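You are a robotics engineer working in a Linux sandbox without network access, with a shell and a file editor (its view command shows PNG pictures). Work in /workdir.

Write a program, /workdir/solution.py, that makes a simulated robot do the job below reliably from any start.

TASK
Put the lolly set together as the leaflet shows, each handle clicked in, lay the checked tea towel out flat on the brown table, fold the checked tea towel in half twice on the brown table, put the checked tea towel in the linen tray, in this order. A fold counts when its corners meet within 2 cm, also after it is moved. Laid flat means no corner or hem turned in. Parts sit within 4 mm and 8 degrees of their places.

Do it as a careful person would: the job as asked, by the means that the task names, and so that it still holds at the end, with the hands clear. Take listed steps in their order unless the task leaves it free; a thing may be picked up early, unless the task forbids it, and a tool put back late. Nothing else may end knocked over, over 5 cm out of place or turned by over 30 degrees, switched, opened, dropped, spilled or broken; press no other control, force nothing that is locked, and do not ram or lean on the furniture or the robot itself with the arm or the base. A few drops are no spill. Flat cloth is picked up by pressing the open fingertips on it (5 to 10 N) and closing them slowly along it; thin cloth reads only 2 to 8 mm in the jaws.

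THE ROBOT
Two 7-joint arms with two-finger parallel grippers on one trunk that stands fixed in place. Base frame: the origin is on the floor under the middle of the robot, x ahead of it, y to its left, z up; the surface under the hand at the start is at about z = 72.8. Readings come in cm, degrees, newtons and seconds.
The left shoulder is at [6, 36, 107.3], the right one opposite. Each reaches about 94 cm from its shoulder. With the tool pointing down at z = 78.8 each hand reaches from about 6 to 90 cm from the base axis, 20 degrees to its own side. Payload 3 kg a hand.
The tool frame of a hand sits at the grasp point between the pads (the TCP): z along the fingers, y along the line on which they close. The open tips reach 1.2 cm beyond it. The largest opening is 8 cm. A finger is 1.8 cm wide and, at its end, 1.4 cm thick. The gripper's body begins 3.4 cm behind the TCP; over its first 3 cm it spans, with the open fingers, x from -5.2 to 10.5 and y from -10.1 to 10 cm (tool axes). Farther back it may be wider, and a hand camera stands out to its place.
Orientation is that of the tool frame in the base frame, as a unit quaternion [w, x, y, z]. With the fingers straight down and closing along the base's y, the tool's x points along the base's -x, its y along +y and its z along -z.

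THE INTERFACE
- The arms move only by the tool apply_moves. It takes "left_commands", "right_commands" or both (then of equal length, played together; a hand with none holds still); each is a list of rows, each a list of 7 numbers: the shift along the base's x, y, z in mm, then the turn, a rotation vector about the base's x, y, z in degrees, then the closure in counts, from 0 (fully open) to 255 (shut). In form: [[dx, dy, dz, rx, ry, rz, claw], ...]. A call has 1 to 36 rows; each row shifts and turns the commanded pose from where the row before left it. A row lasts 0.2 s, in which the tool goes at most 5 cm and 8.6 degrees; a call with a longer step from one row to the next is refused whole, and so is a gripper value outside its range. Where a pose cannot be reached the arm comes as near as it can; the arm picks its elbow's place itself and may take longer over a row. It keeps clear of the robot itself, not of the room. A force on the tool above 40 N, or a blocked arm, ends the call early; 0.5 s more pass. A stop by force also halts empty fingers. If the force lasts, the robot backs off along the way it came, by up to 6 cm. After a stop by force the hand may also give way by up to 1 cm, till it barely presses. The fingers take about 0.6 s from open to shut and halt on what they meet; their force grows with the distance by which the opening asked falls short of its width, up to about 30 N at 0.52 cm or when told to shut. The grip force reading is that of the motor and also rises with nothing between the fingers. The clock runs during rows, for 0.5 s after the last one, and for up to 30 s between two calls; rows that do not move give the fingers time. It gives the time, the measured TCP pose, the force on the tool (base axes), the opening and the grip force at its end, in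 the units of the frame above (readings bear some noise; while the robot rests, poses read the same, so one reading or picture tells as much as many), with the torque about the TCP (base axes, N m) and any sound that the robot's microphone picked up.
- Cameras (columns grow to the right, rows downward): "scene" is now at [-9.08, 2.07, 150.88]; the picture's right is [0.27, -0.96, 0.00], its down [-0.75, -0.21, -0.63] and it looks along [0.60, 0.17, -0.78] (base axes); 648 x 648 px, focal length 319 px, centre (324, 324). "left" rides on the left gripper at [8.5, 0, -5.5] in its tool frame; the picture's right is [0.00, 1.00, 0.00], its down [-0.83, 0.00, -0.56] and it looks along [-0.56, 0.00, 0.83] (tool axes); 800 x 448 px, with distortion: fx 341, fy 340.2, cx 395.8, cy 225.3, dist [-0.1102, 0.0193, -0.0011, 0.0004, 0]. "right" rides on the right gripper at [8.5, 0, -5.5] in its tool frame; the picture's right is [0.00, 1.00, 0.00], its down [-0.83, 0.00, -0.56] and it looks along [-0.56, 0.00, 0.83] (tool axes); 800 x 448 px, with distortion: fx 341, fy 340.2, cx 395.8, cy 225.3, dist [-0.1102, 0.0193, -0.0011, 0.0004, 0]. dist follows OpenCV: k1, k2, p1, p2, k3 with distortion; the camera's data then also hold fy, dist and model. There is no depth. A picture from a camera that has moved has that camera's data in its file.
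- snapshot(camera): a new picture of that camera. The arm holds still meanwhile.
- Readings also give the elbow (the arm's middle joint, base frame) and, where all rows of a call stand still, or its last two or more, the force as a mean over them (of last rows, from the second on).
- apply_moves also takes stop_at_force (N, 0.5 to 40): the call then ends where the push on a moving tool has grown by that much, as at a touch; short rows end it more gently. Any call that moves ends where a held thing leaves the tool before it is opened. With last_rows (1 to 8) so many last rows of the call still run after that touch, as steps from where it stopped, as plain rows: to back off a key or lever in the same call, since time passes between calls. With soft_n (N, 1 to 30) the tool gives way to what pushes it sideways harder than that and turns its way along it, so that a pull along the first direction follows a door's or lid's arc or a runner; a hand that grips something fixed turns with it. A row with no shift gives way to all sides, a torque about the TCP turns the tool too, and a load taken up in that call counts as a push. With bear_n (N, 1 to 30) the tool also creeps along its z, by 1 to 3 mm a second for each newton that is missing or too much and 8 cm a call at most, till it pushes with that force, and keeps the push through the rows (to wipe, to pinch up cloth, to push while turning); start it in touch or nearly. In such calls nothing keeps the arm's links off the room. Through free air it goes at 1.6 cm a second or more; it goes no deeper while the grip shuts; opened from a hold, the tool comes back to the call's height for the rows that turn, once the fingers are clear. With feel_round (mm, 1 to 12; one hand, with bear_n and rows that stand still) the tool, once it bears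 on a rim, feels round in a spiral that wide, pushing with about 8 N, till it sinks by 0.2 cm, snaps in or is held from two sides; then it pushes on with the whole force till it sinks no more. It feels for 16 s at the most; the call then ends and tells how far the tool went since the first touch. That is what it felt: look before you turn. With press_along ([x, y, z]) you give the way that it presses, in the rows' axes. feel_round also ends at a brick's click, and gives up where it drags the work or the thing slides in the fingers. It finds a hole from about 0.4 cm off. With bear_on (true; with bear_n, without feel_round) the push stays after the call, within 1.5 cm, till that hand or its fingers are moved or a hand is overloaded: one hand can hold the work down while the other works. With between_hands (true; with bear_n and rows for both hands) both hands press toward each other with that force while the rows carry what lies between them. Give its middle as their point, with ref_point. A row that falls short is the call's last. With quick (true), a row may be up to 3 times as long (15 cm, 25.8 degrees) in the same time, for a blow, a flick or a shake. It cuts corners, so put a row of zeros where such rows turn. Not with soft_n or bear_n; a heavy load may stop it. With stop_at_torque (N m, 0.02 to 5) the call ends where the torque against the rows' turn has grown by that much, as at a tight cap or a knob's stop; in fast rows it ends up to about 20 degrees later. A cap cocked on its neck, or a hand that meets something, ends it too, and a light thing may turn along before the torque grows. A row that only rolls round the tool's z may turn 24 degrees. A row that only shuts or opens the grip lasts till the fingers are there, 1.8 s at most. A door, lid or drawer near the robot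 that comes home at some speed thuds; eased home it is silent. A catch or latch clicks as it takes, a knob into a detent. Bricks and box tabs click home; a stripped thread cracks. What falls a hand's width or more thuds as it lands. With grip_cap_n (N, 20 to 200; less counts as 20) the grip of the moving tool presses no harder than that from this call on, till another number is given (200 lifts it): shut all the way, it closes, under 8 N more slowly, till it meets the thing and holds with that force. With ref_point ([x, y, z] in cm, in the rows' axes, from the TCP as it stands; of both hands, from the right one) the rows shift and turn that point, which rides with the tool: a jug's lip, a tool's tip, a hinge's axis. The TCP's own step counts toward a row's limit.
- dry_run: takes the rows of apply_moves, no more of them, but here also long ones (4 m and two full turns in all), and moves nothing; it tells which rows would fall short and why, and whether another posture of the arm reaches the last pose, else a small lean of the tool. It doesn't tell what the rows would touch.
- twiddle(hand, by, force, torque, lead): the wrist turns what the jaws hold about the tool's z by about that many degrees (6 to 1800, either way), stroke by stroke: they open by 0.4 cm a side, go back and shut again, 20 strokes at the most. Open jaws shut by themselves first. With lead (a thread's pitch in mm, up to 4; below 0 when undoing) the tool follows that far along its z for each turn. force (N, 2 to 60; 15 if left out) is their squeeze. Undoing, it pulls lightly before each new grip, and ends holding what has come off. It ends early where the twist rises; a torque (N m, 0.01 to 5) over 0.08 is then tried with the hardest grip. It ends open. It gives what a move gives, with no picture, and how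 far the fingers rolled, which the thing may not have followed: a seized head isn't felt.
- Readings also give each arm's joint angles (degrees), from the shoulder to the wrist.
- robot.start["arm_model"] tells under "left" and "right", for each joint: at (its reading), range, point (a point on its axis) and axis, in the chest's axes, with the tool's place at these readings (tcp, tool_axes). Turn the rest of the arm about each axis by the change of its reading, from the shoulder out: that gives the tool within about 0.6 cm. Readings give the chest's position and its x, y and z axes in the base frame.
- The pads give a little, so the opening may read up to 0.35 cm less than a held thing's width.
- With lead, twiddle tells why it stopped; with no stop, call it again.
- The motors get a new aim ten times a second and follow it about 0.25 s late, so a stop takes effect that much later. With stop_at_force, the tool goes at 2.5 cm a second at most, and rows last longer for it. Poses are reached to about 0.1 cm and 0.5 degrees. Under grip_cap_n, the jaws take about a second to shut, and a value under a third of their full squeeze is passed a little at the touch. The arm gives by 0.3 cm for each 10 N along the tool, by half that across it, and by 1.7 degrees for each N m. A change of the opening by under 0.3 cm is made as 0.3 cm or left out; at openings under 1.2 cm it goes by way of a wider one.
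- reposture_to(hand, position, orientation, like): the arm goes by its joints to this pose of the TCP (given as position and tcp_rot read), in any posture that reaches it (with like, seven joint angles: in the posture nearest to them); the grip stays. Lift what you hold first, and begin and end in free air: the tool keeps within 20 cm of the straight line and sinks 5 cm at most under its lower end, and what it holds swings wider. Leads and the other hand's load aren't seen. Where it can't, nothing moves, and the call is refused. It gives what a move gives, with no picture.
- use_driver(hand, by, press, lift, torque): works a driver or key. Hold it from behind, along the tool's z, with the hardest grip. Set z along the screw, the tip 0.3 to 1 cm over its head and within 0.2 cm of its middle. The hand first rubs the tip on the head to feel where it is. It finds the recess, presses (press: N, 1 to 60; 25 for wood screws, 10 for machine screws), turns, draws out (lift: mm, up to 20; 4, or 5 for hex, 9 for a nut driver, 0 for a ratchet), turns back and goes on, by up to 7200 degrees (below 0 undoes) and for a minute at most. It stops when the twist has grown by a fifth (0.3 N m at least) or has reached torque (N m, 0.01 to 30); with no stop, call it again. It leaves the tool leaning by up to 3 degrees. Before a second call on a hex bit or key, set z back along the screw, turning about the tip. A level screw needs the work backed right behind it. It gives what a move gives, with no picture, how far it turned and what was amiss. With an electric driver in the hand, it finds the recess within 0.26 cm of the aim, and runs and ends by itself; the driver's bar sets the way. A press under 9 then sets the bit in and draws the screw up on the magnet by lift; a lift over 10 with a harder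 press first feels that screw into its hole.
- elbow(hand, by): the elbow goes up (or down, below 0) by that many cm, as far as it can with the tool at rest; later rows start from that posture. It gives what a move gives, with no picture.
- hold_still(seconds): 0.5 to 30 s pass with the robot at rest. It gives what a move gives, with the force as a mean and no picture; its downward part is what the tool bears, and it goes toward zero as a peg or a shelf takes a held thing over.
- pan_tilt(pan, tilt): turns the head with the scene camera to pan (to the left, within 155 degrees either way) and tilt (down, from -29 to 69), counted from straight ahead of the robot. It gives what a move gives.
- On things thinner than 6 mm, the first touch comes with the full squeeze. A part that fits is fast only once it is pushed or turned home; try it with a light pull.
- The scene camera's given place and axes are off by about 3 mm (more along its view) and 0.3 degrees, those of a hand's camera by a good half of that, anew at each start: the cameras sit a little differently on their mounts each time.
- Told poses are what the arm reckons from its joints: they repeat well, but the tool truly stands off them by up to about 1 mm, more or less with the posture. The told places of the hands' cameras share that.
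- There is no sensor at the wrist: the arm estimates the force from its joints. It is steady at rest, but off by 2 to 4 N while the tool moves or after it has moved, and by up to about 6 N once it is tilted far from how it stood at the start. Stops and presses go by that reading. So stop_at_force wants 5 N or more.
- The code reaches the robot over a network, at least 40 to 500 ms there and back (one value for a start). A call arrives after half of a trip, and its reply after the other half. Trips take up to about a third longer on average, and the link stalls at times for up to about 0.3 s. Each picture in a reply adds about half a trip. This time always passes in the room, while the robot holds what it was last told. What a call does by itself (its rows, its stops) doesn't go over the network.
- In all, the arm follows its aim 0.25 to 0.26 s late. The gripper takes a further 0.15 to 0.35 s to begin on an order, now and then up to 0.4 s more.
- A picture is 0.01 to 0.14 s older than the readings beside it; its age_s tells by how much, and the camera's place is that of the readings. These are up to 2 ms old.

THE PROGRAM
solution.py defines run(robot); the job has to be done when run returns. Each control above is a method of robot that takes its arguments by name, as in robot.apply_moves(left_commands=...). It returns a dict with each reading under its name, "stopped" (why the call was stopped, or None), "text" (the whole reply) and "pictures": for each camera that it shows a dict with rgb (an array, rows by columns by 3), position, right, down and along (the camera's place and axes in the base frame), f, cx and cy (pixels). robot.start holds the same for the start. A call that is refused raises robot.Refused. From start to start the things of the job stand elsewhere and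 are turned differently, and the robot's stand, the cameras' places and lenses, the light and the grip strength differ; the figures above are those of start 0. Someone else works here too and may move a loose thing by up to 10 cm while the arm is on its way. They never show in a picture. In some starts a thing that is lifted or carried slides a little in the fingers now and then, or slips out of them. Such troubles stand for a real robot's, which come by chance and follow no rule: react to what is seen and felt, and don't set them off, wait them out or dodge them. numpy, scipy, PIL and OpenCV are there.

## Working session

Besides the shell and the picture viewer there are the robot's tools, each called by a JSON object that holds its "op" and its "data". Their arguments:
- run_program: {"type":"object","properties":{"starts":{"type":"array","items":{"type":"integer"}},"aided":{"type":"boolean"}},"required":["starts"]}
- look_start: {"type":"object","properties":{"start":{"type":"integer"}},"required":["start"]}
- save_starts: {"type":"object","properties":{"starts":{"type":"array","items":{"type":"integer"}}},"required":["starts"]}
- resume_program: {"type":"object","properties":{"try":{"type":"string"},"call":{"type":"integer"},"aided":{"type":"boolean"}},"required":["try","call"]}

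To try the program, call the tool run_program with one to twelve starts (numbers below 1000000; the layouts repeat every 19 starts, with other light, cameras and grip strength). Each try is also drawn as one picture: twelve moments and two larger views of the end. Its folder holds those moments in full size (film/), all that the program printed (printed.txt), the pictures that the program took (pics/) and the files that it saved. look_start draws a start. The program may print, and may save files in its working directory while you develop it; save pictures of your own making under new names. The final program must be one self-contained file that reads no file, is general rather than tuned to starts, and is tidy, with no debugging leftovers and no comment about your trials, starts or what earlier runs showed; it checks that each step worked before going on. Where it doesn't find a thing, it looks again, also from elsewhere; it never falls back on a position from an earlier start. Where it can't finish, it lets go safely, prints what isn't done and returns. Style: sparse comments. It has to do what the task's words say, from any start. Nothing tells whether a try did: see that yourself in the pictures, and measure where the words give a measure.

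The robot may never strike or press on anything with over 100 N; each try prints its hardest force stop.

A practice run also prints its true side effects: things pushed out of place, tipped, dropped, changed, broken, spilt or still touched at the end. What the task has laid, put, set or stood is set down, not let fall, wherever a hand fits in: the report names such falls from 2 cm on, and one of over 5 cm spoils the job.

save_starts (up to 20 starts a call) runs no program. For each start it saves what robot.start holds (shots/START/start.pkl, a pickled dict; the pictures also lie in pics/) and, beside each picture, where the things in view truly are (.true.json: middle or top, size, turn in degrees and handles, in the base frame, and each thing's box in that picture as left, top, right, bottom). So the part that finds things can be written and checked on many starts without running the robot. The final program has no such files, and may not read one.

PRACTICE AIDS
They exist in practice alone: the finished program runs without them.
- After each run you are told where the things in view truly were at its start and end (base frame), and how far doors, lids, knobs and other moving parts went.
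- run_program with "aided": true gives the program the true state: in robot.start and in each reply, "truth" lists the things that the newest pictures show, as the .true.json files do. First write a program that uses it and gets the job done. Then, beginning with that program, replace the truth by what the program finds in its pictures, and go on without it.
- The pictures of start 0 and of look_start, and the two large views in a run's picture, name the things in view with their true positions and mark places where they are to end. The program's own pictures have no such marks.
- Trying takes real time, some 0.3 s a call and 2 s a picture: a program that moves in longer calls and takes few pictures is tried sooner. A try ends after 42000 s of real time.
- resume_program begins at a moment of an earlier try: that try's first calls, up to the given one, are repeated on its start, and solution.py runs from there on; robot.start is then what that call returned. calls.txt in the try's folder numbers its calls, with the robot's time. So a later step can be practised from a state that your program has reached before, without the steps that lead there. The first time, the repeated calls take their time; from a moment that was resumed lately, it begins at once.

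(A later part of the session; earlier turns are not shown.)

```bash
cd /workdir; cat src/33_flat.py; cat src/34_fold.py
```

```text
class Flattening(Towel):
    """Lets big folds fall open over the rim, wipes small ones open, and turns the towel over to get at those underneath."""

    ROLL_ROOM = 20

    def flatten(self):
        self.inspect(closely=False)
        for cure in (self.iron, self.brush, self.iron, self.brush, self.turn_over, self.iron, self.brush, self.iron):
            if cure != self.brush or self.strokes:
                cure()
                if self.inspect(closely=cure != self.turn_over):
                    return self.corners
        if self.lacks.max() > 1.6 or self.share < 0.93:
            raise Failure("the towel does not come to lie flat")
        return self.corners

    def inspect(self, closely):
        """Notes where the corners should be, where the towel's tips are and which strokes it needs; tells whether it lies flat."""
        outline = self.overview()
        pose, length, width = outline.sheet()
        corners, rim = apply(pose, np.sign(CORNERS) * [width / 2, length / 2, 0]), cKDTree(outline.points)
        inwards = inwards_of(corners)
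        ends = outline.points[np.argmin(outline.points @ inwards.T, axis=0)]
        self.corners = np.array([outline.square(*corner) for corner in zip(ends, inwards)])
        self.lacks, self.share = ((ends - self.corners) * inwards).sum(1), outline.area / (LONG * SHORT)
        true(self, f"SHEET {self.share:.2f} {length:.1f} {width:.1f} lacks {self.lacks} sides {sides_of(self.corners)} at {apply(inverse(self.site), pose[:3, 3])[:2]} {gap(pose, self.site)[1]:.0f} |", None)  #D
        if self.share < 0.6 or gap(pose, self.site)[1] > 30:
            raise Failure("the towel has not opened out")
        even = False
        if closely and self.share > 0.88:
            with contextlib.suppress(Failure):
                self.corners, self.lacks = self.measure(self.corners)
                even = np.abs(sides_of(self.corners) - [LONG, SHORT] * 2).max() < 1.3
        self.strokes = [(corner + (2 * lack + 4) * inward, corner - 1.5 * inward)
                        for corner, inward, lack in zip(self.corners, inwards, self.lacks) if lack > 0.7]
        for first, last in zip(ends, np.roll(ends, -1, 0)):
            hem, inward = np.linspace(first, last, 20)[2:-2], unit(np.cross(last - first, Z))
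            dents = rim.query(hem)[0] * ~outline.covers(hem)
            if dents.max() > 1.8:
                log("   hem", apply(inverse(self.site), hem[dents.argmax()]), dents.max())  #D
                self.strokes.append((hem[dents.argmax()] + (2 * dents.max() + 4) * inward, hem[dents.argmax()] - 2 * inward))
        return even and not self.strokes

    def presses(self, hand, spot, *motions):
        """Stances for pressing the shut fingers on a spot."""
        found = [stance for turn in (0, 45, 90, 135) for stance in self.stances(hand, spot, heading(turn), 0.0, *motions)[:3]]
        return sorted(found, key=lambda stance: stance.cost)

    def iron(self):
        """Hangs the towel from a ridge along its far hem, draws it over the rim onto the site and spreads the ridge out again."""
        rig, far, width = self.rig, midway(*self.corners[:2]), PAR.get("w", 5.5)
        grips = {h: (corner + far[:3, :3] @ [-width / 2 - 2, -1.4 * SIDE[h], 0], -SIDE[h] * far[:3, 1], width)
                 for h, corner in zip(HANDS, self.corners)}
        self.pinch(grips, -far[:3, 0])
        end, half = self.near + SHORT - width - 2, LONG / 2 - 1.4
        self.carry(self.ridge(half - 0.3, (0, 16), (self.edge + 6, 33), (self.edge - 3, 35)), speed=2.5, smooth=3, settle=7)
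        true(self, f"HUNG {rig.force('left')} {rig.force('right')}")  #D
        self.carry(self.ridge(half - 0.3, (self.edge - 3, 22), (self.edge + 14, 10), (end, 5)), speed=2.0, smooth=3)
        true(self, "DRAWN")  #D
        _, plan = self.together({h: [s for s in self.stances(h, self.at(end, SIDE[h] * half), self.way(0, -SIDE[h]), 0.0, frame(width / 2 * self.way(1, 0)))
                                     if s.turn == self.held[h]] for h in HANDS})
        rig.move_both({h: shifted(heeled(s.tool, -self.way(1, 0)), 1.5 * Z) for h, s in plan.items()}, speed=1.0, turn=5.0)
        for hand in HANDS:
            rig.probe(hand, shifted(rig.pose(hand), -2.1 * Z), 0.16, 6)
        true(self, f"DOWN {[round(rig.place(h)[2] - s.tool[2, 3], 2) for h, s in plan.items()]}", "right")  #D
        self.held.clear()
        self.work_on_cloth(HANDS, width + PAR.get("more", 1.5), -self.way(1, 0))
        self.lift_off()

    def ridge(self, half, *stops):
        return {h: [(self.at(ahead, SIDE[h] * half, height), self.way(0, -SIDE[h])) for ahead, height in stops] for h in HANDS}

    def pin(self, hands):
        self.rig.move_both({hand: shifted(self.rig.pose(hand), -0.25 * Z) for hand in hands}, settle=2)

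    def lift_off(self):
        self.rig.move_both({hand: shifted(self.rig.pose(hand), 5 * Z) for hand in HANDS}, speed=1.5)

    def brush(self):
        """Pins the towel with one hand and runs the other's fingertips lightly along each stroke."""
        rig, cloth = self.rig, Hull([*(self.corners - 9 * Z), *(self.corners + 9 * Z)])
        for start, end in self.strokes:
            options, wipes = [], {hand: self.presses(hand, start, frame(end - start)) for hand in HANDS}
            for turn, length in itertools.product((0, 20, -20, 40, -40), (22, 28)):
                spot = start + length * rot(Z, turn) @ unit(start - end)
                for hand in HANDS if cloth.distance(spot) < -2 and min([o[0] for o in options], default=9) > 1 + abs(turn) / 20 else ():
                    cost, plan = self.together({hand: wipes[hand], OTHER[hand]: self.presses(OTHER[hand], spot)})
                    options.append((cost + abs(turn) / 20, plan, hand))
            _, plan, hand = min(options, key=lambda option: option[0], default=[None] * 3)
            log("WIPE", hand, apply(inverse(self.site), end)[:2], np.array([o[0] for o in options]), plan and [round(angle_between(s.tool[:3, 2], -Z)) for s in plan.values()])  #D
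            with contextlib.suppress(Failure):
                self.touch(plan, [0.0, 0.0])
                self.pin([OTHER[hand]])
                tool = shifted(rig.pose(hand), 0.08 * Z)
                rig.move(hand, [tool, tool, shifted(tool, end - start)], speed=0.7)
                log("   wiped", round(tool[2, 3] - plan[hand].tool[2, 3], 2), rig.force(OTHER[hand]))  #D
                self.lift_off()

    def turn_over(self):
        """Lifts the towel by two ridges along its far hem and lays it down again from behind."""
        far, halves = midway(*self.corners[:2]), sides_of(self.corners)[0] / 2 - [3, 5, 7]
        grips = {half: {h: (apply(far, [-7, SIDE[h] * half, 0]), -SIDE[h] * far[:3, 1], 5.5) for h in HANDS} for half in halves}
        half = min(halves, key=lambda half: self.pinch_plan(grips[half])[0] - half / 2)
        log("FLIP", half)  #D
        self.pinch(grips[half])
        for stops in ((-2, 12), (-12, 33), (18, 35), (22, 31)), ((14, 25), (self.near + 10, 5), (self.near + 5, 0.6)):
            self.carry({h: [(self.at(ahead, SIDE[h] * (half - 0.2), height), self.way(0, -SIDE[h])) for ahead, height in stops]
                        for h in HANDS}, speed=2.5, smooth=3, settle=7)
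        self.release(HANDS, 3.0)


class Folding(Towel):
    """Folds by lifting the towel at both ends of its middle line and laying it down to one side."""

    ROLL_ROOM = 20

    def crease(self, place, half, *stops):
        """Ways for hands that hold a crease along the y of a place."""
        return {h: [(apply(place, [ahead, SIDE[h] * half, height]), -SIDE[h] * place[:3, 1]) for ahead, height in stops] for h in HANDS}

    def awkward(self, place, half, *aheads):
        """A rough cost of holding a crease ahead of a place: arms stretched, cramped or passing over the other hand."""
        tips, lacks = {h: apply(place, [(ahead, SIDE[h] * half, 0) for ahead in aheads]) for h in HANDS}, []
        for hand, arm in self.rig.arms.items():
            out, across = (tips[hand] - arm.shoulder) * [1, 1, 0], tips[OTHER[hand]] - tips[hand]
            aside = -SIDE[hand] * np.cross(unit(out), across)[:, 2]
            lacks += [(norm(out) - 76) / 8, (38 - norm(out)) / 10, ((out * across).sum(1) < 0) * (19 - aside) / 5]
        return (np.maximum(lacks, 0) ** 2).sum(0).max()

    def strain(self, ways, plan):
        """How awkward it is for the arms to follow their ways from given stances."""
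        try:
            return np.mean([cost for cost, _ in self.track(ways, plan)])
        except Failure:
            return np.inf

    def stroke_off(self, way, stroke, width):
        """Opens the jaws on the move, so that the rear fingers lay the pinched ridges flat."""
        rows = {hand: [] for hand in HANDS}
        for share, hand in itertools.product((0.25, 0.5, 0.75, 1, 1, 1), HANDS):
            self.rig.asked[hand] = share * width
            rows[hand].append(self.rig.row(hand, stroke / 12 * way))
        self.rig.send(rows)
        left, right = map(self.tips, HANDS)
        with contextlib.suppress(Failure):
            self.carry(self.crease(midway(left, right), norm(left - right) / 2, (stroke / 2, 1)), speed=1.0, smooth=1, settle=0)
        self.held.clear()
        self.rig.move_both({hand: shifted(backed(self.rig.pose(hand), 3), 3 * Z) for hand in HANDS}, speed=1.0)

    def half_places(self):
        """Places for the first crease, best first: the towel has to slide from there to the rim."""
        room, options = self.room, []
        things, lane = cKDTree(room.obstacles()[:, :2]), LANE.skin[LANE.skin[:, 2] < 0.1]
        for ahead, left, turn in itertools.product((3, 7), range(-4, 36, 2), range(-90, 91, 15)):
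            place = room.rim @ frame(left * Y, rot(Z, turn)) @ frame(-HALF.mean(0))
            place = shifted(place, (ahead - room.rim_distance(apply(place, HALF)).min()) * room.rim[:3, 0])
            side = self.near_end(apply(place, HALF))[0]
            free = [things.query(apply(blend(side, room.rim, share), lane)[:, :2])[0].min() for share in (0, 0.25, 0.5, 0.75)]
            cost = self.awkward(place, 16.5, -24, 0) + self.awkward(side, 10.5, 4) + norm(np.divide(gap(side, room.rim), (60, 60))) ** 2
            options.append((cost + tightness(free[0] - 2, 5.0) + tightness(min(free) - 0.5, 2.0), place))
        return [option for option in sorted(options, key=lambda option: option[0])[:12] if option[0] < np.inf]

    def near_end(self, corners):
        """The end of the folded towel that faces the rim, and the hand on the side of its hems."""
        ends = (midway(*corners[[2, 1]]), "left"), (midway(*corners[[0, 3]]), "right")
        return min(ends, key=lambda end: gap(end[0], self.room.rim)[1])

    def lifting(self, start, top, half, height):
        shares = ((0, 0.25), (0.33, 0.65), (0.67, 0.9), (1, 1))
        return joined(*(self.crease(blend(start, top, across), half, (0, up * height)) for across, up in shares))

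    def fold_once(self, corners):
        """Returns the corners of the folded towel, those of the crease first."""
        places, options = self.half_places(), []
        for grips in self.middle_grips(corners, 6.5, 1.3):
            cost, plan = self.pinch_plan(grips)
            start, half = midway(grips["left"][0], grips["right"][0]), norm(grips["left"][0] - grips["right"][0]) / 2
            for rank, place in places if plan else ():
                lift = self.lifting(start, place @ frame(-(1.15 * HALF_DROP + 4) * X), half, HALF_DROP + 4)
                lay = self.crease(place, half, (-17, HALF_DROP / 2 + 3.3), (-3, 2.5), (0, 1))
                options.append((cost + rank + self.strain(joined(lift, lay, self.crease(place, half, (6.5, 2))), plan), grips, lift, lay, place))
        log("fold options", np.array([o[0] for o in options]), np.array([p[0] for p in places])[[0, -1]])  #D
        cost, *choice = min(options, key=lambda option: option[0], default=[np.inf])
        if cost == np.inf:
            raise Failure("the arms cannot fold the towel where it lies")
        grips, lift, lay, place = choice
        log("place", apply(inverse(self.site), place[:3, 3])[:2], round(bearing(place[:3, 0]) - bearing(self.site[:3, 0])))  #D
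        self.pinch(grips, np.cross(Z, grips["right"][1]))
        self.carry(lift, speed=2.0, smooth=3)
        self.rig.rest(2.0)
        errs(self, "up 1")  #D
        self.carry(lay, speed=2.0, smooth=3)
        self.stroke_off(place[:3, 0], 6.0, 6.0)
        return apply(place, HALF)

    def check_half(self, corners):
        corners, lacks = self.measure(corners, 0.4)
        errs(self, "FOLD1", None)  #D
        if np.abs(sides_of(corners) - [SHORT, LONG / 2] * 2).max() > 2.5:
            raise Failure("the first fold is askew")
        return corners


def midway(left, right):
    """The level frame in the middle between two points, with its y toward the first."""
    return frame((left + right) / 2, rot(Z, bearing(left - right) - 90))


def joined(*ways):
    return {hand: [stop for way in ways for stop in way[hand]] for hand in HANDS}
```

```bash
cd /workdir; cat src/35_rim.py src/36_stow.py src/90_run.py src/01_dev.py src/95_dev.py src/30_cloth.py
```

```text
class Rim(Towel):
    """Takes all layers of the folded towel by their faces where one side of it sticks out over the table's rim.

    A side is a frame in the middle of that side, with its x into the cloth. A stop tells how far ahead of a side
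    and how high the near fingertips are, how far the tools lean and, optionally, how wide the jaws are.
    """

    OVERHANG, SPAN, BITE = 2.5, 10.5, 3.6
    IN_TRAY = frame(-8.0 * X)
    hems = "left"
    TRAY_STOPS = (12, 22, 35), (14.5, 16.3, 35), (12, 12.3, 35), (5.5, 4.2, 22), (BITE, 1.9, 22)

    @property
    def rim(self):
        return self.room.rim

    def abreast(self, side, ahead, height, lean=0.0, width=0.0, span=SPAN):
        return {h: backed(side @ frame((ahead, SIDE[h] * span, height), rot(Y, -lean)) @ down(width / 2 * X, -90 * SIDE[h]), TIP)
                for h in HANDS}

    def follow(self, side, *stops, **options):
        tools = [self.abreast(side, *stop) for stop in stops]
        stopped = self.rig.move_both({h: [t[h] for t in tools] for h in HANDS}, **options)
        self.check_holds()
        self.room.check(stopped, tools[-1])

    def work_jaws(self, side, first, last, rows):
        """Goes evenly from one stop to the next, opening included; the jaws are told a row ahead, as they begin late."""
        stops = np.linspace(first, last, rows + 1)
        tools = [self.abreast(side, *stop) for stop in [*stops, last]]
        self.room.check(self.rig.play({h: [t[h] for t in tools] for h in HANDS}, [*stops[1:, 3], last[3], last[3]]), tools[-1])

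    def feel(self):
        room, rig, site = self.room, self.rig, self.room.rim_site()
        seen = max((site @ frame(left * Y) for left in range(-12, 7)), key=room.elbow_room)
        rig.asked.update(left=0.0, right=0.0)
        room.travel(self.abreast(seen, 0, 10))
        self.follow(seen, (-3.5, 2), speed=1.0)
        for hand in HANDS:
            if rig.probe(hand, self.abreast(seen, -3.5, -1.2)[hand], 0.4, 7) \
                    or not rig.probe(hand, self.abreast(seen, 2, -1.2)[hand], 0.3, 6):
                raise Failure("the table's rim is not where it was seen")
        log("felt", *(apply(inverse(seen), self.tips(h))[0] + 1.42 for h in HANDS), site[:3, 3])  #D
        felt = midway(*(at_height(self.tips(h), room.z) for h in HANDS)) @ frame(1.42 * X)
        room.rim = felt @ frame((inverse(felt) @ site)[1, 3] * Y)
        self.follow(felt, (-2.2, -1), (-2.2, 2), (0, 10), speed=1.5)

    def draw_out(self, side):
        """Slides the towel under the fingertips until that side of it overhangs."""
        rig, depth = self.rig, self.OVERHANG + 2.1
        rig.asked.update(left=0.0, right=0.0)
        self.room.travel(self.abreast(side, depth, 10))
        side = self.side_below(side)
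        self.follow(side, (depth, 2), speed=0.8)
        for hand, tool in self.abreast(side, depth, -0.6).items():
            rig.probe(hand, tool, 0.16, 6)
        way = [blend(side, self.rim @ frame(-self.OVERHANG * X), share) @ inverse(side) for share in np.linspace(0, 1, 7)[1:]]
        stopped = rig.move_both({h: [motion @ rig.pose(h) for motion in way] for h in HANDS},
                                speed=0.8, turn=3.0, settle=2, bear_n=4, press_along=[0, 0, -1])
        self.room.check(stopped, {})
        self.follow(self.rim, (2.1, 6), speed=1.5)
        errs(self, "at rim", "left")  #D

    def clears_plate(self, *stop):
        bodies = [Thing(GRIPPER, tool) for tool in self.abreast(self.rim, *stop).values()]
        return Thing(PLATE, np.eye(4)).distance(skin_of(bodies)).min() > 0.45

    def scoop(self):
        """Slips the near fingers under the overhang from the sides, lifts it with the backs of their pads and shuts the jaws on it."""
        rig = self.rig
        lean, dip = next((s for s in SCOOPS if self.clears_plate(-0.45, -s[1], s[0], OPEN, 15.5)), SCOOPS[-1])
        last = next((angle for angle in (lean, lean - 6) if self.clears_plate(-0.3, 0.4, angle)), 15)
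        last = PAR.get("last", last)  #D
        rig.asked.update(left=OPEN, right=OPEN)
        # Leaning high up takes the wrists round their straight posture.
        self.room.travel(self.abreast(self.rim, 12, 25, 10))
        self.follow(self.rim, (10, 22, lean, OPEN), (4, 8, lean, OPEN), (-0.45, 3, lean, OPEN, 15.5), speed=1.5, turn=4.0)
        self.follow(self.rim, (-0.45, -dip, lean, OPEN, 15.5), speed=0.6, settle=2)
        self.follow(self.rim, (-0.45, -dip, lean, OPEN), speed=0.6, settle=2)
        errs(self, f"under {lean} {last}", "left"); rig.look("right")  #D
        self.follow(self.rim, (-0.3, 0.4, lean, OPEN), speed=0.3)
        self.work_jaws(self.rim, (-0.3, 0.4, lean, OPEN), (-0.3, 0.4, last, 0), 12)
        self.held = dict.fromkeys(HANDS, 0)
        errs(self, "shut", "left"); rig.look("right")  #D
        self.follow(self.rim, (5, 6, max(last, 25)), (14, 21, max(last, 25)), speed=1.5, smooth=3)

    def let_go(self, side, height, lean):
        """Lays the held side down and draws the near fingers out from under it."""
        self.follow(side, (self.BITE, height, lean), speed=0.8, smooth=2)
        errs(self, "down", "left")  #D
        self.held.clear()
        self.work_jaws(side, (self.BITE, height, lean, 0), (self.BITE - 0.5, height, lean, 4), 6)
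        self.follow(side, (0, height, lean, 4), (-0.6, height + 2, lean, 4), (1, height + 10, 10, 4), speed=0.7)
        errs(self, "let go", None)  #D

    def check_packet(self, side, floor=0.0):
        """A layer that sticks out makes the folded towel longer or wider than a quarter."""
        hems = [apply(inverse(side), Outline(self.room, self.rig.look(hand), floor + 0.5).hems) for hand in HANDS]
        lengths = np.array([np.ptp(points[SIDE[hand] * points[:, 1] > 7, 0]) for hand, points in zip(HANDS, hems)])
        width = hems[0][:, 1].max() - hems[1][:, 1].min()
        errs(self, f"PACKET {lengths} {width:.1f} |", None)  #D
        if np.abs(lengths - SHORT / 2).max() > 2 or abs(width - LONG / 2) > 2:
            raise Failure("the second fold is askew")

    def side_below(self, guess, outward=0.0):
        """The side whose corners the hands' cameras see under them, measured from the towel's own corners."""
        corners = {}
        for hand in HANDS:
            outline, ahead, across = Outline(self.room, self.rig.look(hand)), guess[:3, 0], -SIDE[hand] * guess[:3, 1]
            tip = outline.corner_like(guess[:3, 3] - LONG / 4 * across, unit(ahead + across), 5.0).tip
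            corners[hand] = tip - sum(outline.reach(tip, way) * way for way in (ahead, across))
        errs(self, f"below {np.ravel(apply(inverse(self.site), [*corners.values()])[:, :2])} |", None)  #D
        if abs(norm(corners["left"] - corners["right"]) - LONG / 2) > 2.5:
            raise Failure("a side of the folded towel does not lie straight")
        return frame(corners[self.hems], midway(*corners.values())[:3, :3]) @ frame((outward - LONG / 4) * SIDE[self.hems] * Y)

    def fold_again(self, side, hems):
        """Hangs the towel from one end, draws its lower half onto the table and lays the upper half back over it."""
        self.hems = hems
        self.draw_out(side)
        self.scoop()
        self.follow(self.rim, (10, SHORT), (-4, SHORT), speed=2.0, turn=4.0, smooth=3)
        self.rig.rest(2.0)
        self.follow(self.rim, (-4, SHORT - 7), speed=1.5, smooth=2)
        self.follow(self.rim, (27.5, 15.3, 20), speed=2.0, smooth=4)
        self.follow(self.rim, (20.5, 15, 25), (14.5, 10.5, 25), speed=1.4, smooth=4)
        side = self.side_below(self.rim @ frame(3.5 * X), 0.3)
        self.follow(side, (7.5, 7.6, 25), (5.5, 4.5, 25), speed=0.8, smooth=2)
        side = self.side_below(side, 0.3)
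        self.let_go(side, 1.6, 25)
        self.check_packet(side)
        return side

    def berth(self):
        """The nearest place for the tray at which both hands reach into it; its x runs across the tray."""
        room, now, options = self.room, self.room.tray.pose, []
        things = room.obstacles(room.tray)
        taken = np.vstack([things[things[:, 2] < room.z + 1], apply(self.rim, PACKET.skin - self.OVERHANG * X)])
        kept = np.vstack([taken, apply(self.rim, PACKET.skin * [0.6, 1.25, 1] - 3 * X)])
        for ahead, left, turn in itertools.product(range(12, 40, 2), range(-4, 44, 2), range(-30, 41, 10)):
            place = self.rim @ frame((ahead, left, 0), rot(Z, turn))
            pose = min((place @ frame(R=rot(Z, quarter)) for quarter in (90, -90)), key=lambda p: gap(p, now)[1])
            overhang = max(-room.rim_distance(apply(pose, TRAY.corners)).min(), 0)
            if overhang < 3 and clearance([Thing(TRAY, pose)], kept) > 2.5 \
                    and clearance([Thing(TRAY, blend(now, pose, share)) for share in (0.25, 0.5, 0.75)], taken) > 1.5:
                options.append(((sum(gap(pose, now)) + abs(turn)) / 100 + (overhang / 3) ** 2, place))
        tools = [[self.abreast(place @ self.IN_TRAY, *stop) for stop in self.TRAY_STOPS] for _, place in options]
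        costs, joints = np.array([cost for cost, _ in options]), {}
        for hand, arm in self.rig.arms.items() if options else ():
            angles, slack = arm.solve([[stop[hand] for stop in stops] for stops in tools])
            joints[hand], slack = angles.reshape(len(tools), -1, 7), slack.reshape(len(tools), -1).min(1)
            costs += np.where(slack < 4, np.inf, np.maximum(20 - slack, 0) / 15)
        for k in np.argsort(costs)[:np.isfinite(costs).sum()]:
            if all(clearance(hand_parts(stop["left"], 1.6) + hand_parts(stop["right"], 1.6), things) > 2
                   and room.room_between({h: joints[h][k, n] for h in HANDS}) > 2 for n, stop in enumerate(tools[k])):
                log("berth", costs[k], apply(inverse(self.rim), options[k][1][:3, 3])[:2], round(gap(options[k][1], self.rim)[1]))  #D
                return options[k][1]
        raise Failure("there is no place for the tray within both arms' reach")

    def lay_in(self, berth):
        tray = min((self.room.tray.pose @ frame(R=rot(Z, quarter)) for quarter in (90, -90)), key=lambda place: gap(place, berth)[1])
        self.scoop()
        side, (over, inside, *along, last) = tray @ self.IN_TRAY, self.TRAY_STOPS
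        self.follow(blend(self.rim, side, 0.5), over, speed=2.0, turn=4.0, smooth=2)
        self.follow(side, over, speed=2.0, turn=4.0, smooth=3)
        self.rig.rest(2.0)
        self.follow(side, inside, speed=0.8, smooth=2, settle=4)
        errs(self, "inside", "left")  #D
        self.follow(side, *along, speed=1.5, smooth=3)
        self.let_go(side, *last[1:])
        self.check_packet(side, TRAY_FLOOR)


SCOOPS = (40, 3.0), (35, 2.7), (30, 2.4), (26, 2.1), (22, 2.0)


# ---------------------------------------------------------------- the tray

def locate_tray(room):
    room.park()
    for turn in (0, -15, 15):
        room.rig.turn_head(turn + (40 if room.tray is None else bearing(room.tray.pose[:3, 3])), 50)
        tray = find_tray(room.rig.look("scene"), room.table, room.tray)
        if tray:
            room.tray = Thing(TRAY_WALLS, tray.pose)
            log("tray", tray.pose[:3, 3], bearing(tray.pose[:3, 0]), [(t.get("centre"), t.get("yaw")) for t in room.rig.robot.truth if "tray" in t["name"]])  #D
            return tray.pose
    raise Failure("the tray is not to be seen")


def slide_tray(room, goal):
    """Takes a wall of the tray with the left hand and slides the tray to the goal."""
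    rig, arm = room.rig, room.rig.arms["left"]
    for _ in range(4):
        now = room.tray.pose
        goal = min((goal @ frame(R=rot(Z, half)) for half in (0, 180)), key=lambda p: gap(p, now)[1])
        if gap(now, goal)[0] < 1.5 and gap(now, goal)[1] < 5:
            return
        way, options = [blend(now, goal, share) for share in np.linspace(0, 1, 9)], []
        walls = (0, 15.2), (90, 11.2), (180, 15.2), (270, 11.2)
        for (turn, reach), along, flip, lean in itertools.product(walls, (0, 5, -5), (90, -90), (0, 15, -15)):
            hold = down(rot(Z, turn) @ [reach, along, 3.2], turn + flip, lean)
            joints, slack = arm.solve([pose @ hold for pose in way])
            if slack.min() > 4 and np.abs(np.diff(joints, axis=0)).max() < 45:
                options.append((reach / 4 + abs(along) / 5 + abs(lean) / 15 + max(25 - slack.min(), 0) / 5, hold, joints[0]))
        if not options:
            raise Failure("the tray is out of reach")
        _, hold, joints = min(options, key=lambda option: option[0])
        rig.asked["left"] = 3.2
        room.travel({"left": shifted(now @ hold, 5 * Z)}, {"left": joints})
        if not rig.probe("left", now @ hold, 0.5, 8) and rig.grip("left", 0.0, wait=2, grip_cap_n=200) > 0.15:
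            log("wall", hold[:3, 3], rig.opening("left"), rig.state["left_finger_force"])  #D
            rig.move("left", [pose @ hold for pose in way[1:]], speed=1.2, turn=3.5, smooth=3)
            log("slid", rig.force("left"), rig.opening("left"), rig.state["stopped"])  #D
            room.tray.pose = rig.pose("left") @ inverse(hold)
        rig.grip("left", 3.2, wait=2)
        room.go({"left": room.raised(rig.pose("left"), 8)}, speed=2.0)
        locate_tray(room)
    raise Failure("the tray does not go where it should")


# ---------------------------------------------------------------- the job

def put_towel_away(room):
    home, rim = locate_tray(room), Rim(room)
    room.rig.grip(HANDS, 0.0, grip_cap_n=200)
    rim.feel()
    for _ in range(PAR.get("tries", 3)):
        corners = Spreading(room).spread()
        folding = Folding(room)
        try:
            side = rim.fold_again(*folding.near_end(folding.check_half(folding.fold_once(corners))))
            rim.draw_out(side)
            room.park()
            berth = rim.berth()
            errs(rim, "FOLD2")  #D
            slide_tray(room, berth @ frame(R=rot(Z, 90)))
            rim.lay_in(berth)
            return
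        except Failure as trouble:
            true(folding, f"TROUBLE {trouble}")  #D
            folding.put_down()
            rim.put_down()
        finally:
            room.park()
            errs(rim, "TRAY")  #D
            slide_tray(room, home)
            errs(rim, "END")  #D
    raise Failure("the towel is not neatly folded in the tray")


def run(robot):
    robot = Spy(robot)  #D
    room = Room(Rig(robot))
    room.go({h: shifted(room.rig.pose(h), [-4, 0, 10]) for h in HANDS})
    room.park()
    room.calibrate_cameras()
    room.find_furniture()
    try:
        Assembly(room).run()
        room.park()
        dump(room, f'room{CALLS[0]}.pkl'); log("ASSEMBLED")  #D
        put_towel_away(room)
    except Failure as trouble:
        print("Not done:", trouble)
    room.park()
import time, pickle  #D
np.set_printoptions(precision=2, suppress=True, linewidth=220)  #D
T0, CALLS, LOGFILE = time.time(), [0, 0.0], [None]  #D
def log(*a):  #D
    print(f"[{CALLS[0]} {CALLS[1]:.0f}s {time.time() - T0:.0f}r]", *(np.round(x, 2) if isinstance(x, float) or isinstance(x, tuple) and all(isinstance(y, float) for y in x) else x for x in a), file=LOGFILE[0], flush=True)  #D
PICS, LIMIT, PAR = [0], [3300], dict(spreads=2, tries=1)  #D
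def note(kind, **k):  #D
    pickle.dump(dict(k, kind=kind, pic=PICS[0], call=CALLS[0]), open("notes.pkl", "ab"))  #D
def extra(rig):  #D
    return " | ".join(l for l in rig.state["text"].split("\n") if not l.startswith(("left_", "right_", "chest", "head", "clock")) and "joints allow" not in l)  #D
class Spy:  #D
    def __init__(self, robot):  #D
        self.robot, self.start, self.Refused, self.truth = robot, robot.start, robot.Refused, []  #D
        LOGFILE[0] = open("log.txt", "w")  #D
    def __getattr__(self, name):  #D
        def call(**k):  #D
            CALLS[0] += 1  #D
            if time.time() - T0 > LIMIT[0]: raise TimeoutError  #D
            r = getattr(self.robot, name)(**k)  #D
            CALLS[1] = r.get("clock", CALLS[1]) or CALLS[1]  #D
            if name == "snapshot":  #D
                PICS[0] += 1  #D
                self.truth = r.get("truth") or []  #D
            return r  #D
        return call  #D
def dump(room, name, **more):  #D
    t = lambda x: None if x is None else (x.shape.name, x.pose)  #D
    pickle.dump(dict({k: t(getattr(room, k)) for k in ("table", "tray", "leaflet", "stand", "block")}, loose=[t(x) for x in room.loose], seated={k: t(x) for k, x in room.seated.items()}, heap=room.heap, errors=room.rig.mount_errors, mounts=room.rig.mounts, start={k: v for k, v in room.rig.robot.start.items() if k not in ('pictures', 'text', 'truth')}, **more), open(name, "wb"))  #D
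def tell(rig, text, camera=None):  #D
    camera and rig.look(camera)  #D
    t = [t for t in rig.robot.truth if t["name"] == "checked tea towel"]  #D
    log(text, *(("| true", " ".join("%.1f,%.1f,%.1f" % tuple(c) for c in t[0]["own_corners"]), t[0]["lies_open"]) if t else ()))  #D
    return np.array(t[0]["own_corners"]) if t else None  #D
def true(S, tag, cam="scene"):  #D
    cam and S.rig.look(cam); t = [t for t in S.rig.robot.truth if t["name"] == "checked tea towel"]  #D
    c = np.array(t[0]["own_corners"]) if t else np.zeros((0, 3))  #D
    log(tag, " ".join("%.1f,%.1f,%.1f" % tuple(p) for p in apply(inverse(S.site), c)), t and t[0]["lies_open"], "tcp", *(np.round(apply(inverse(S.site), backed(S.rig.pose(h), -TIP)[:3, 3]), 1) for h in HANDS if h in S.held))  #D
    return np.array([at_height(p, S.room.z) for p in c])  #D
def errs(S, tag, cam="scene"):  #D
    cam and S.rig.look(cam); t = [t for t in S.rig.robot.truth if t["name"] == "checked tea towel"]  #D
    if not t: return log(tag, "unseen", [S.rig.opening(h) for h in HANDS])  #D
    c = apply(inverse(S.site), np.array(t[0]["own_corners"]))  #D
    near = ["%d%d:%.1f(%.1f,%.1f,%.1f)" % (i, j, norm(c[i] - c[j]), *(c[j] - c[i])) for i, j in itertools.combinations(range(4), 2) if norm(c[i] - c[j]) < 9]  #D
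    log(tag, " ".join("%.1f,%.1f,%.1f" % tuple(p) for p in c), *(near if len(near) < 3 else ["max %.1f" % norm(c[:, None] - c).max()]), [S.rig.opening(h) for h in HANDS])  #D


_run = run  #D
def run(robot):  #D
    import traceback  #D
    try: _run(robot)  #D
    except Exception as e: log(traceback.format_exc()); print("EXC", repr(e)[:80])  #D
# ---------------------------------------------------------------- seeing the towel

def sides_of(corners):
    return norm(np.roll(corners, -1, 0) - corners)


def inwards_of(corners):
    return unit(unit(np.roll(corners, 1, 0) - corners) + unit(np.roll(corners, -1, 0) - corners))


class Corner:
    def __init__(self, tip, inward, angle):
        self.tip, self.inward, self.angle = tip, inward, angle


class Outline:
    """The towel's rim as a picture shows it on the table, anticlockwise in even steps."""

    STEP = 0.25

    def __init__(self, room, picture, height=0.2):
        self.plan = plan = Plan(room.table.pose, (-1, 66), (-62, 62), 0.2)
        points = plan.points + height * Z
        pixels = picture.project(points)
        seen = picture.inside(pixels, 2) & (picture.depth(points) > 0)
        seen &= sample(room.hidden(picture).astype(np.uint8), pixels, cv2.INTER_NEAREST) == 0
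        stripes = sample(colour_map(picture, "check"), pixels)
        cloth = morph(seen & (np.maximum(sample(colour_map(picture, "cloth"), pixels), stripes) > 0.5), cv2.MORPH_OPEN, 1)
        self.mask = ndimage.binary_fill_holes(largest(cloth, stripes + 0.01))
        self.area = float(self.mask.sum() * plan.cell ** 2)
        if self.area < 2 or self.area > 60 and stripes[self.mask].mean() < 0.02:
            raise Failure("the towel is not to be seen")
        self.shade = np.log(sample(picture.rgb[..., 0], pixels) + 8.0, dtype=np.float32)
        self.hems = plan.points[self.mask & morph(morph(seen & ~cloth, cv2.MORPH_OPEN, 5), cv2.MORPH_DILATE, 1)]
        rim = cv2.findContours(self.mask.astype(np.uint8), cv2.RETR_EXTERNAL, cv2.CHAIN_APPROX_NONE)[0][0][::-1, 0]
        rim = ndimage.gaussian_filter1d(rim.astype(float), 1.0, axis=0, mode="wrap")
        way = np.concatenate([[0], np.cumsum(norm(np.diff(rim, axis=0)))]) * plan.cell
        rim = np.column_stack([np.interp(np.arange(0, way[-1], self.STEP), way, c) for c in rim.T])
        self.points = plan.place(rim)
        self.sure = sample(ndimage.binary_erosion(seen, iterations=3).astype(np.uint8), rim, cv2.INTER_NEAREST) > 0

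    def covers(self, points):
        return sample(self.mask.astype(np.uint8), self.plan.cells(points), cv2.INTER_NEAREST) > 0

    def corners(self, blunt=130):
        """The tips of the rim, with the way into the cloth and the angle between the edges."""
        reach = int(5 / self.STEP)
        ahead, behind = (unit(sum(np.roll(self.points, -side * k, 0) - self.points for k in range(2, reach, 2)))
                         for side in (1, -1))
        angles = np.degrees(np.arctan2(np.cross(ahead, behind)[:, 2], (ahead * behind).sum(1))) % 360
        tips = (angles == ndimage.minimum_filter1d(angles, reach, mode="wrap")) & (angles < blunt)
        tips &= ndimage.minimum_filter1d(self.sure, reach + 1, mode="wrap")
        return [Corner(self.points[k], rot(Z, angles[k] / 2) @ ahead[k], angles[k]) for k in np.flatnonzero(tips)]

    def weave(self, spot, radius):
        """The direction of the stripes round a spot, as a bearing between -45 and 45."""
        near = (norm(self.plan.points - spot) < radius) & morph(self.mask, cv2.MORPH_ERODE, 3)
        offsets, turns = self.plan.points[near] - spot, np.arange(0, 180, 3)
        if len(offsets) < 100:
            raise Failure("the towel does not lie where it was drawn")
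        shades = (self.shade[near] - self.shade[near].mean()) * np.cos(norm(offsets) / radius * np.pi / 2)
        phases = 2j * np.pi * offsets @ np.array([heading(turn) for turn in turns]).T
        strength = np.max([np.abs(shades @ np.exp(phases / period)) for period in (3.2, 3.6, 4.0, 4.4)], axis=0)
        return np.degrees(np.angle(strength ** 4 @ np.exp(4j * np.radians(turns)))) / 4

    def sheet(self):
        """Frame and size of the least rectangle round the towel."""
        middle, turn, length, width = rectangle(self.points)
        return frame(middle, rot(Z, wrap(turn - 90, 180))), length, width

    def corner_like(self, tip, inward, within):
        """The corner that best matches the expected one."""
        near = [c for c in self.corners(150) if norm(c.tip - tip) < within and angle_between(c.inward, inward) < 75]
        if not near:
            raise Failure("a corner of the towel is not where it should be")
        return min(near, key=lambda c: (c.tip - tip) @ inward + 0.5 * norm(c.tip - tip) + max(c.angle - 95, 0) / 15)

    def square(self, tip, inward):
        """Where the hems of a corner meet when they are drawn straight on, whatever becomes of the tip itself."""
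        local = (self.hems - tip) @ np.column_stack([inward, np.cross(Z, inward), Z])
        local = local[(np.abs(norm(local) - 8.5) < 4) & (local[:, 0] > 0)]
        sides, fits = [local[side * local[:, 1] > 1] for side in (1, -1)], []
        if min(map(len, sides)) < 8:
            return tip
        for turn in range(-24, 25, 2):
            normals = np.array([heading(turn - 45), heading(turn + 45)])
            offsets = [np.median(side @ normal) for side, normal in zip(sides, normals)]
            misfit = sum(np.minimum(np.abs(s @ n - o), 0.5).mean() for s, n, o in zip(sides, normals, offsets))
            fits.append((misfit, (np.array(offsets) - 0.1) @ normals))
        misfit, meeting = min(fits, key=lambda f: f[0])
        return tip + rot(Z, bearing(inward)) @ meeting * (norm(meeting) < 3.5)

    def reach(self, tip, inward):
        """How far the cloth sticks out beyond a point near one of its corners."""
        return float(np.max((tip - self.hems[norm(self.hems - tip) < 4]) @ inward, initial=-4))

    def span(self, corner, depth):
        """Middle and width of the cloth across a corner, as far in as fingers at that depth reach."""
        across, steps = np.cross(Z, corner.inward), np.arange(-4, 4.01, 0.2)
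        lines = corner.tip + np.linspace(0, depth + 0.9, 8)[:, None, None] * corner.inward + steps[:, None] * across
        covered = np.append(steps[self.covers(lines).any(0)], 0.0)
        return corner.tip + depth * corner.inward + across * (covered.min() + covered.max()) / 2, np.ptp(covered)
```

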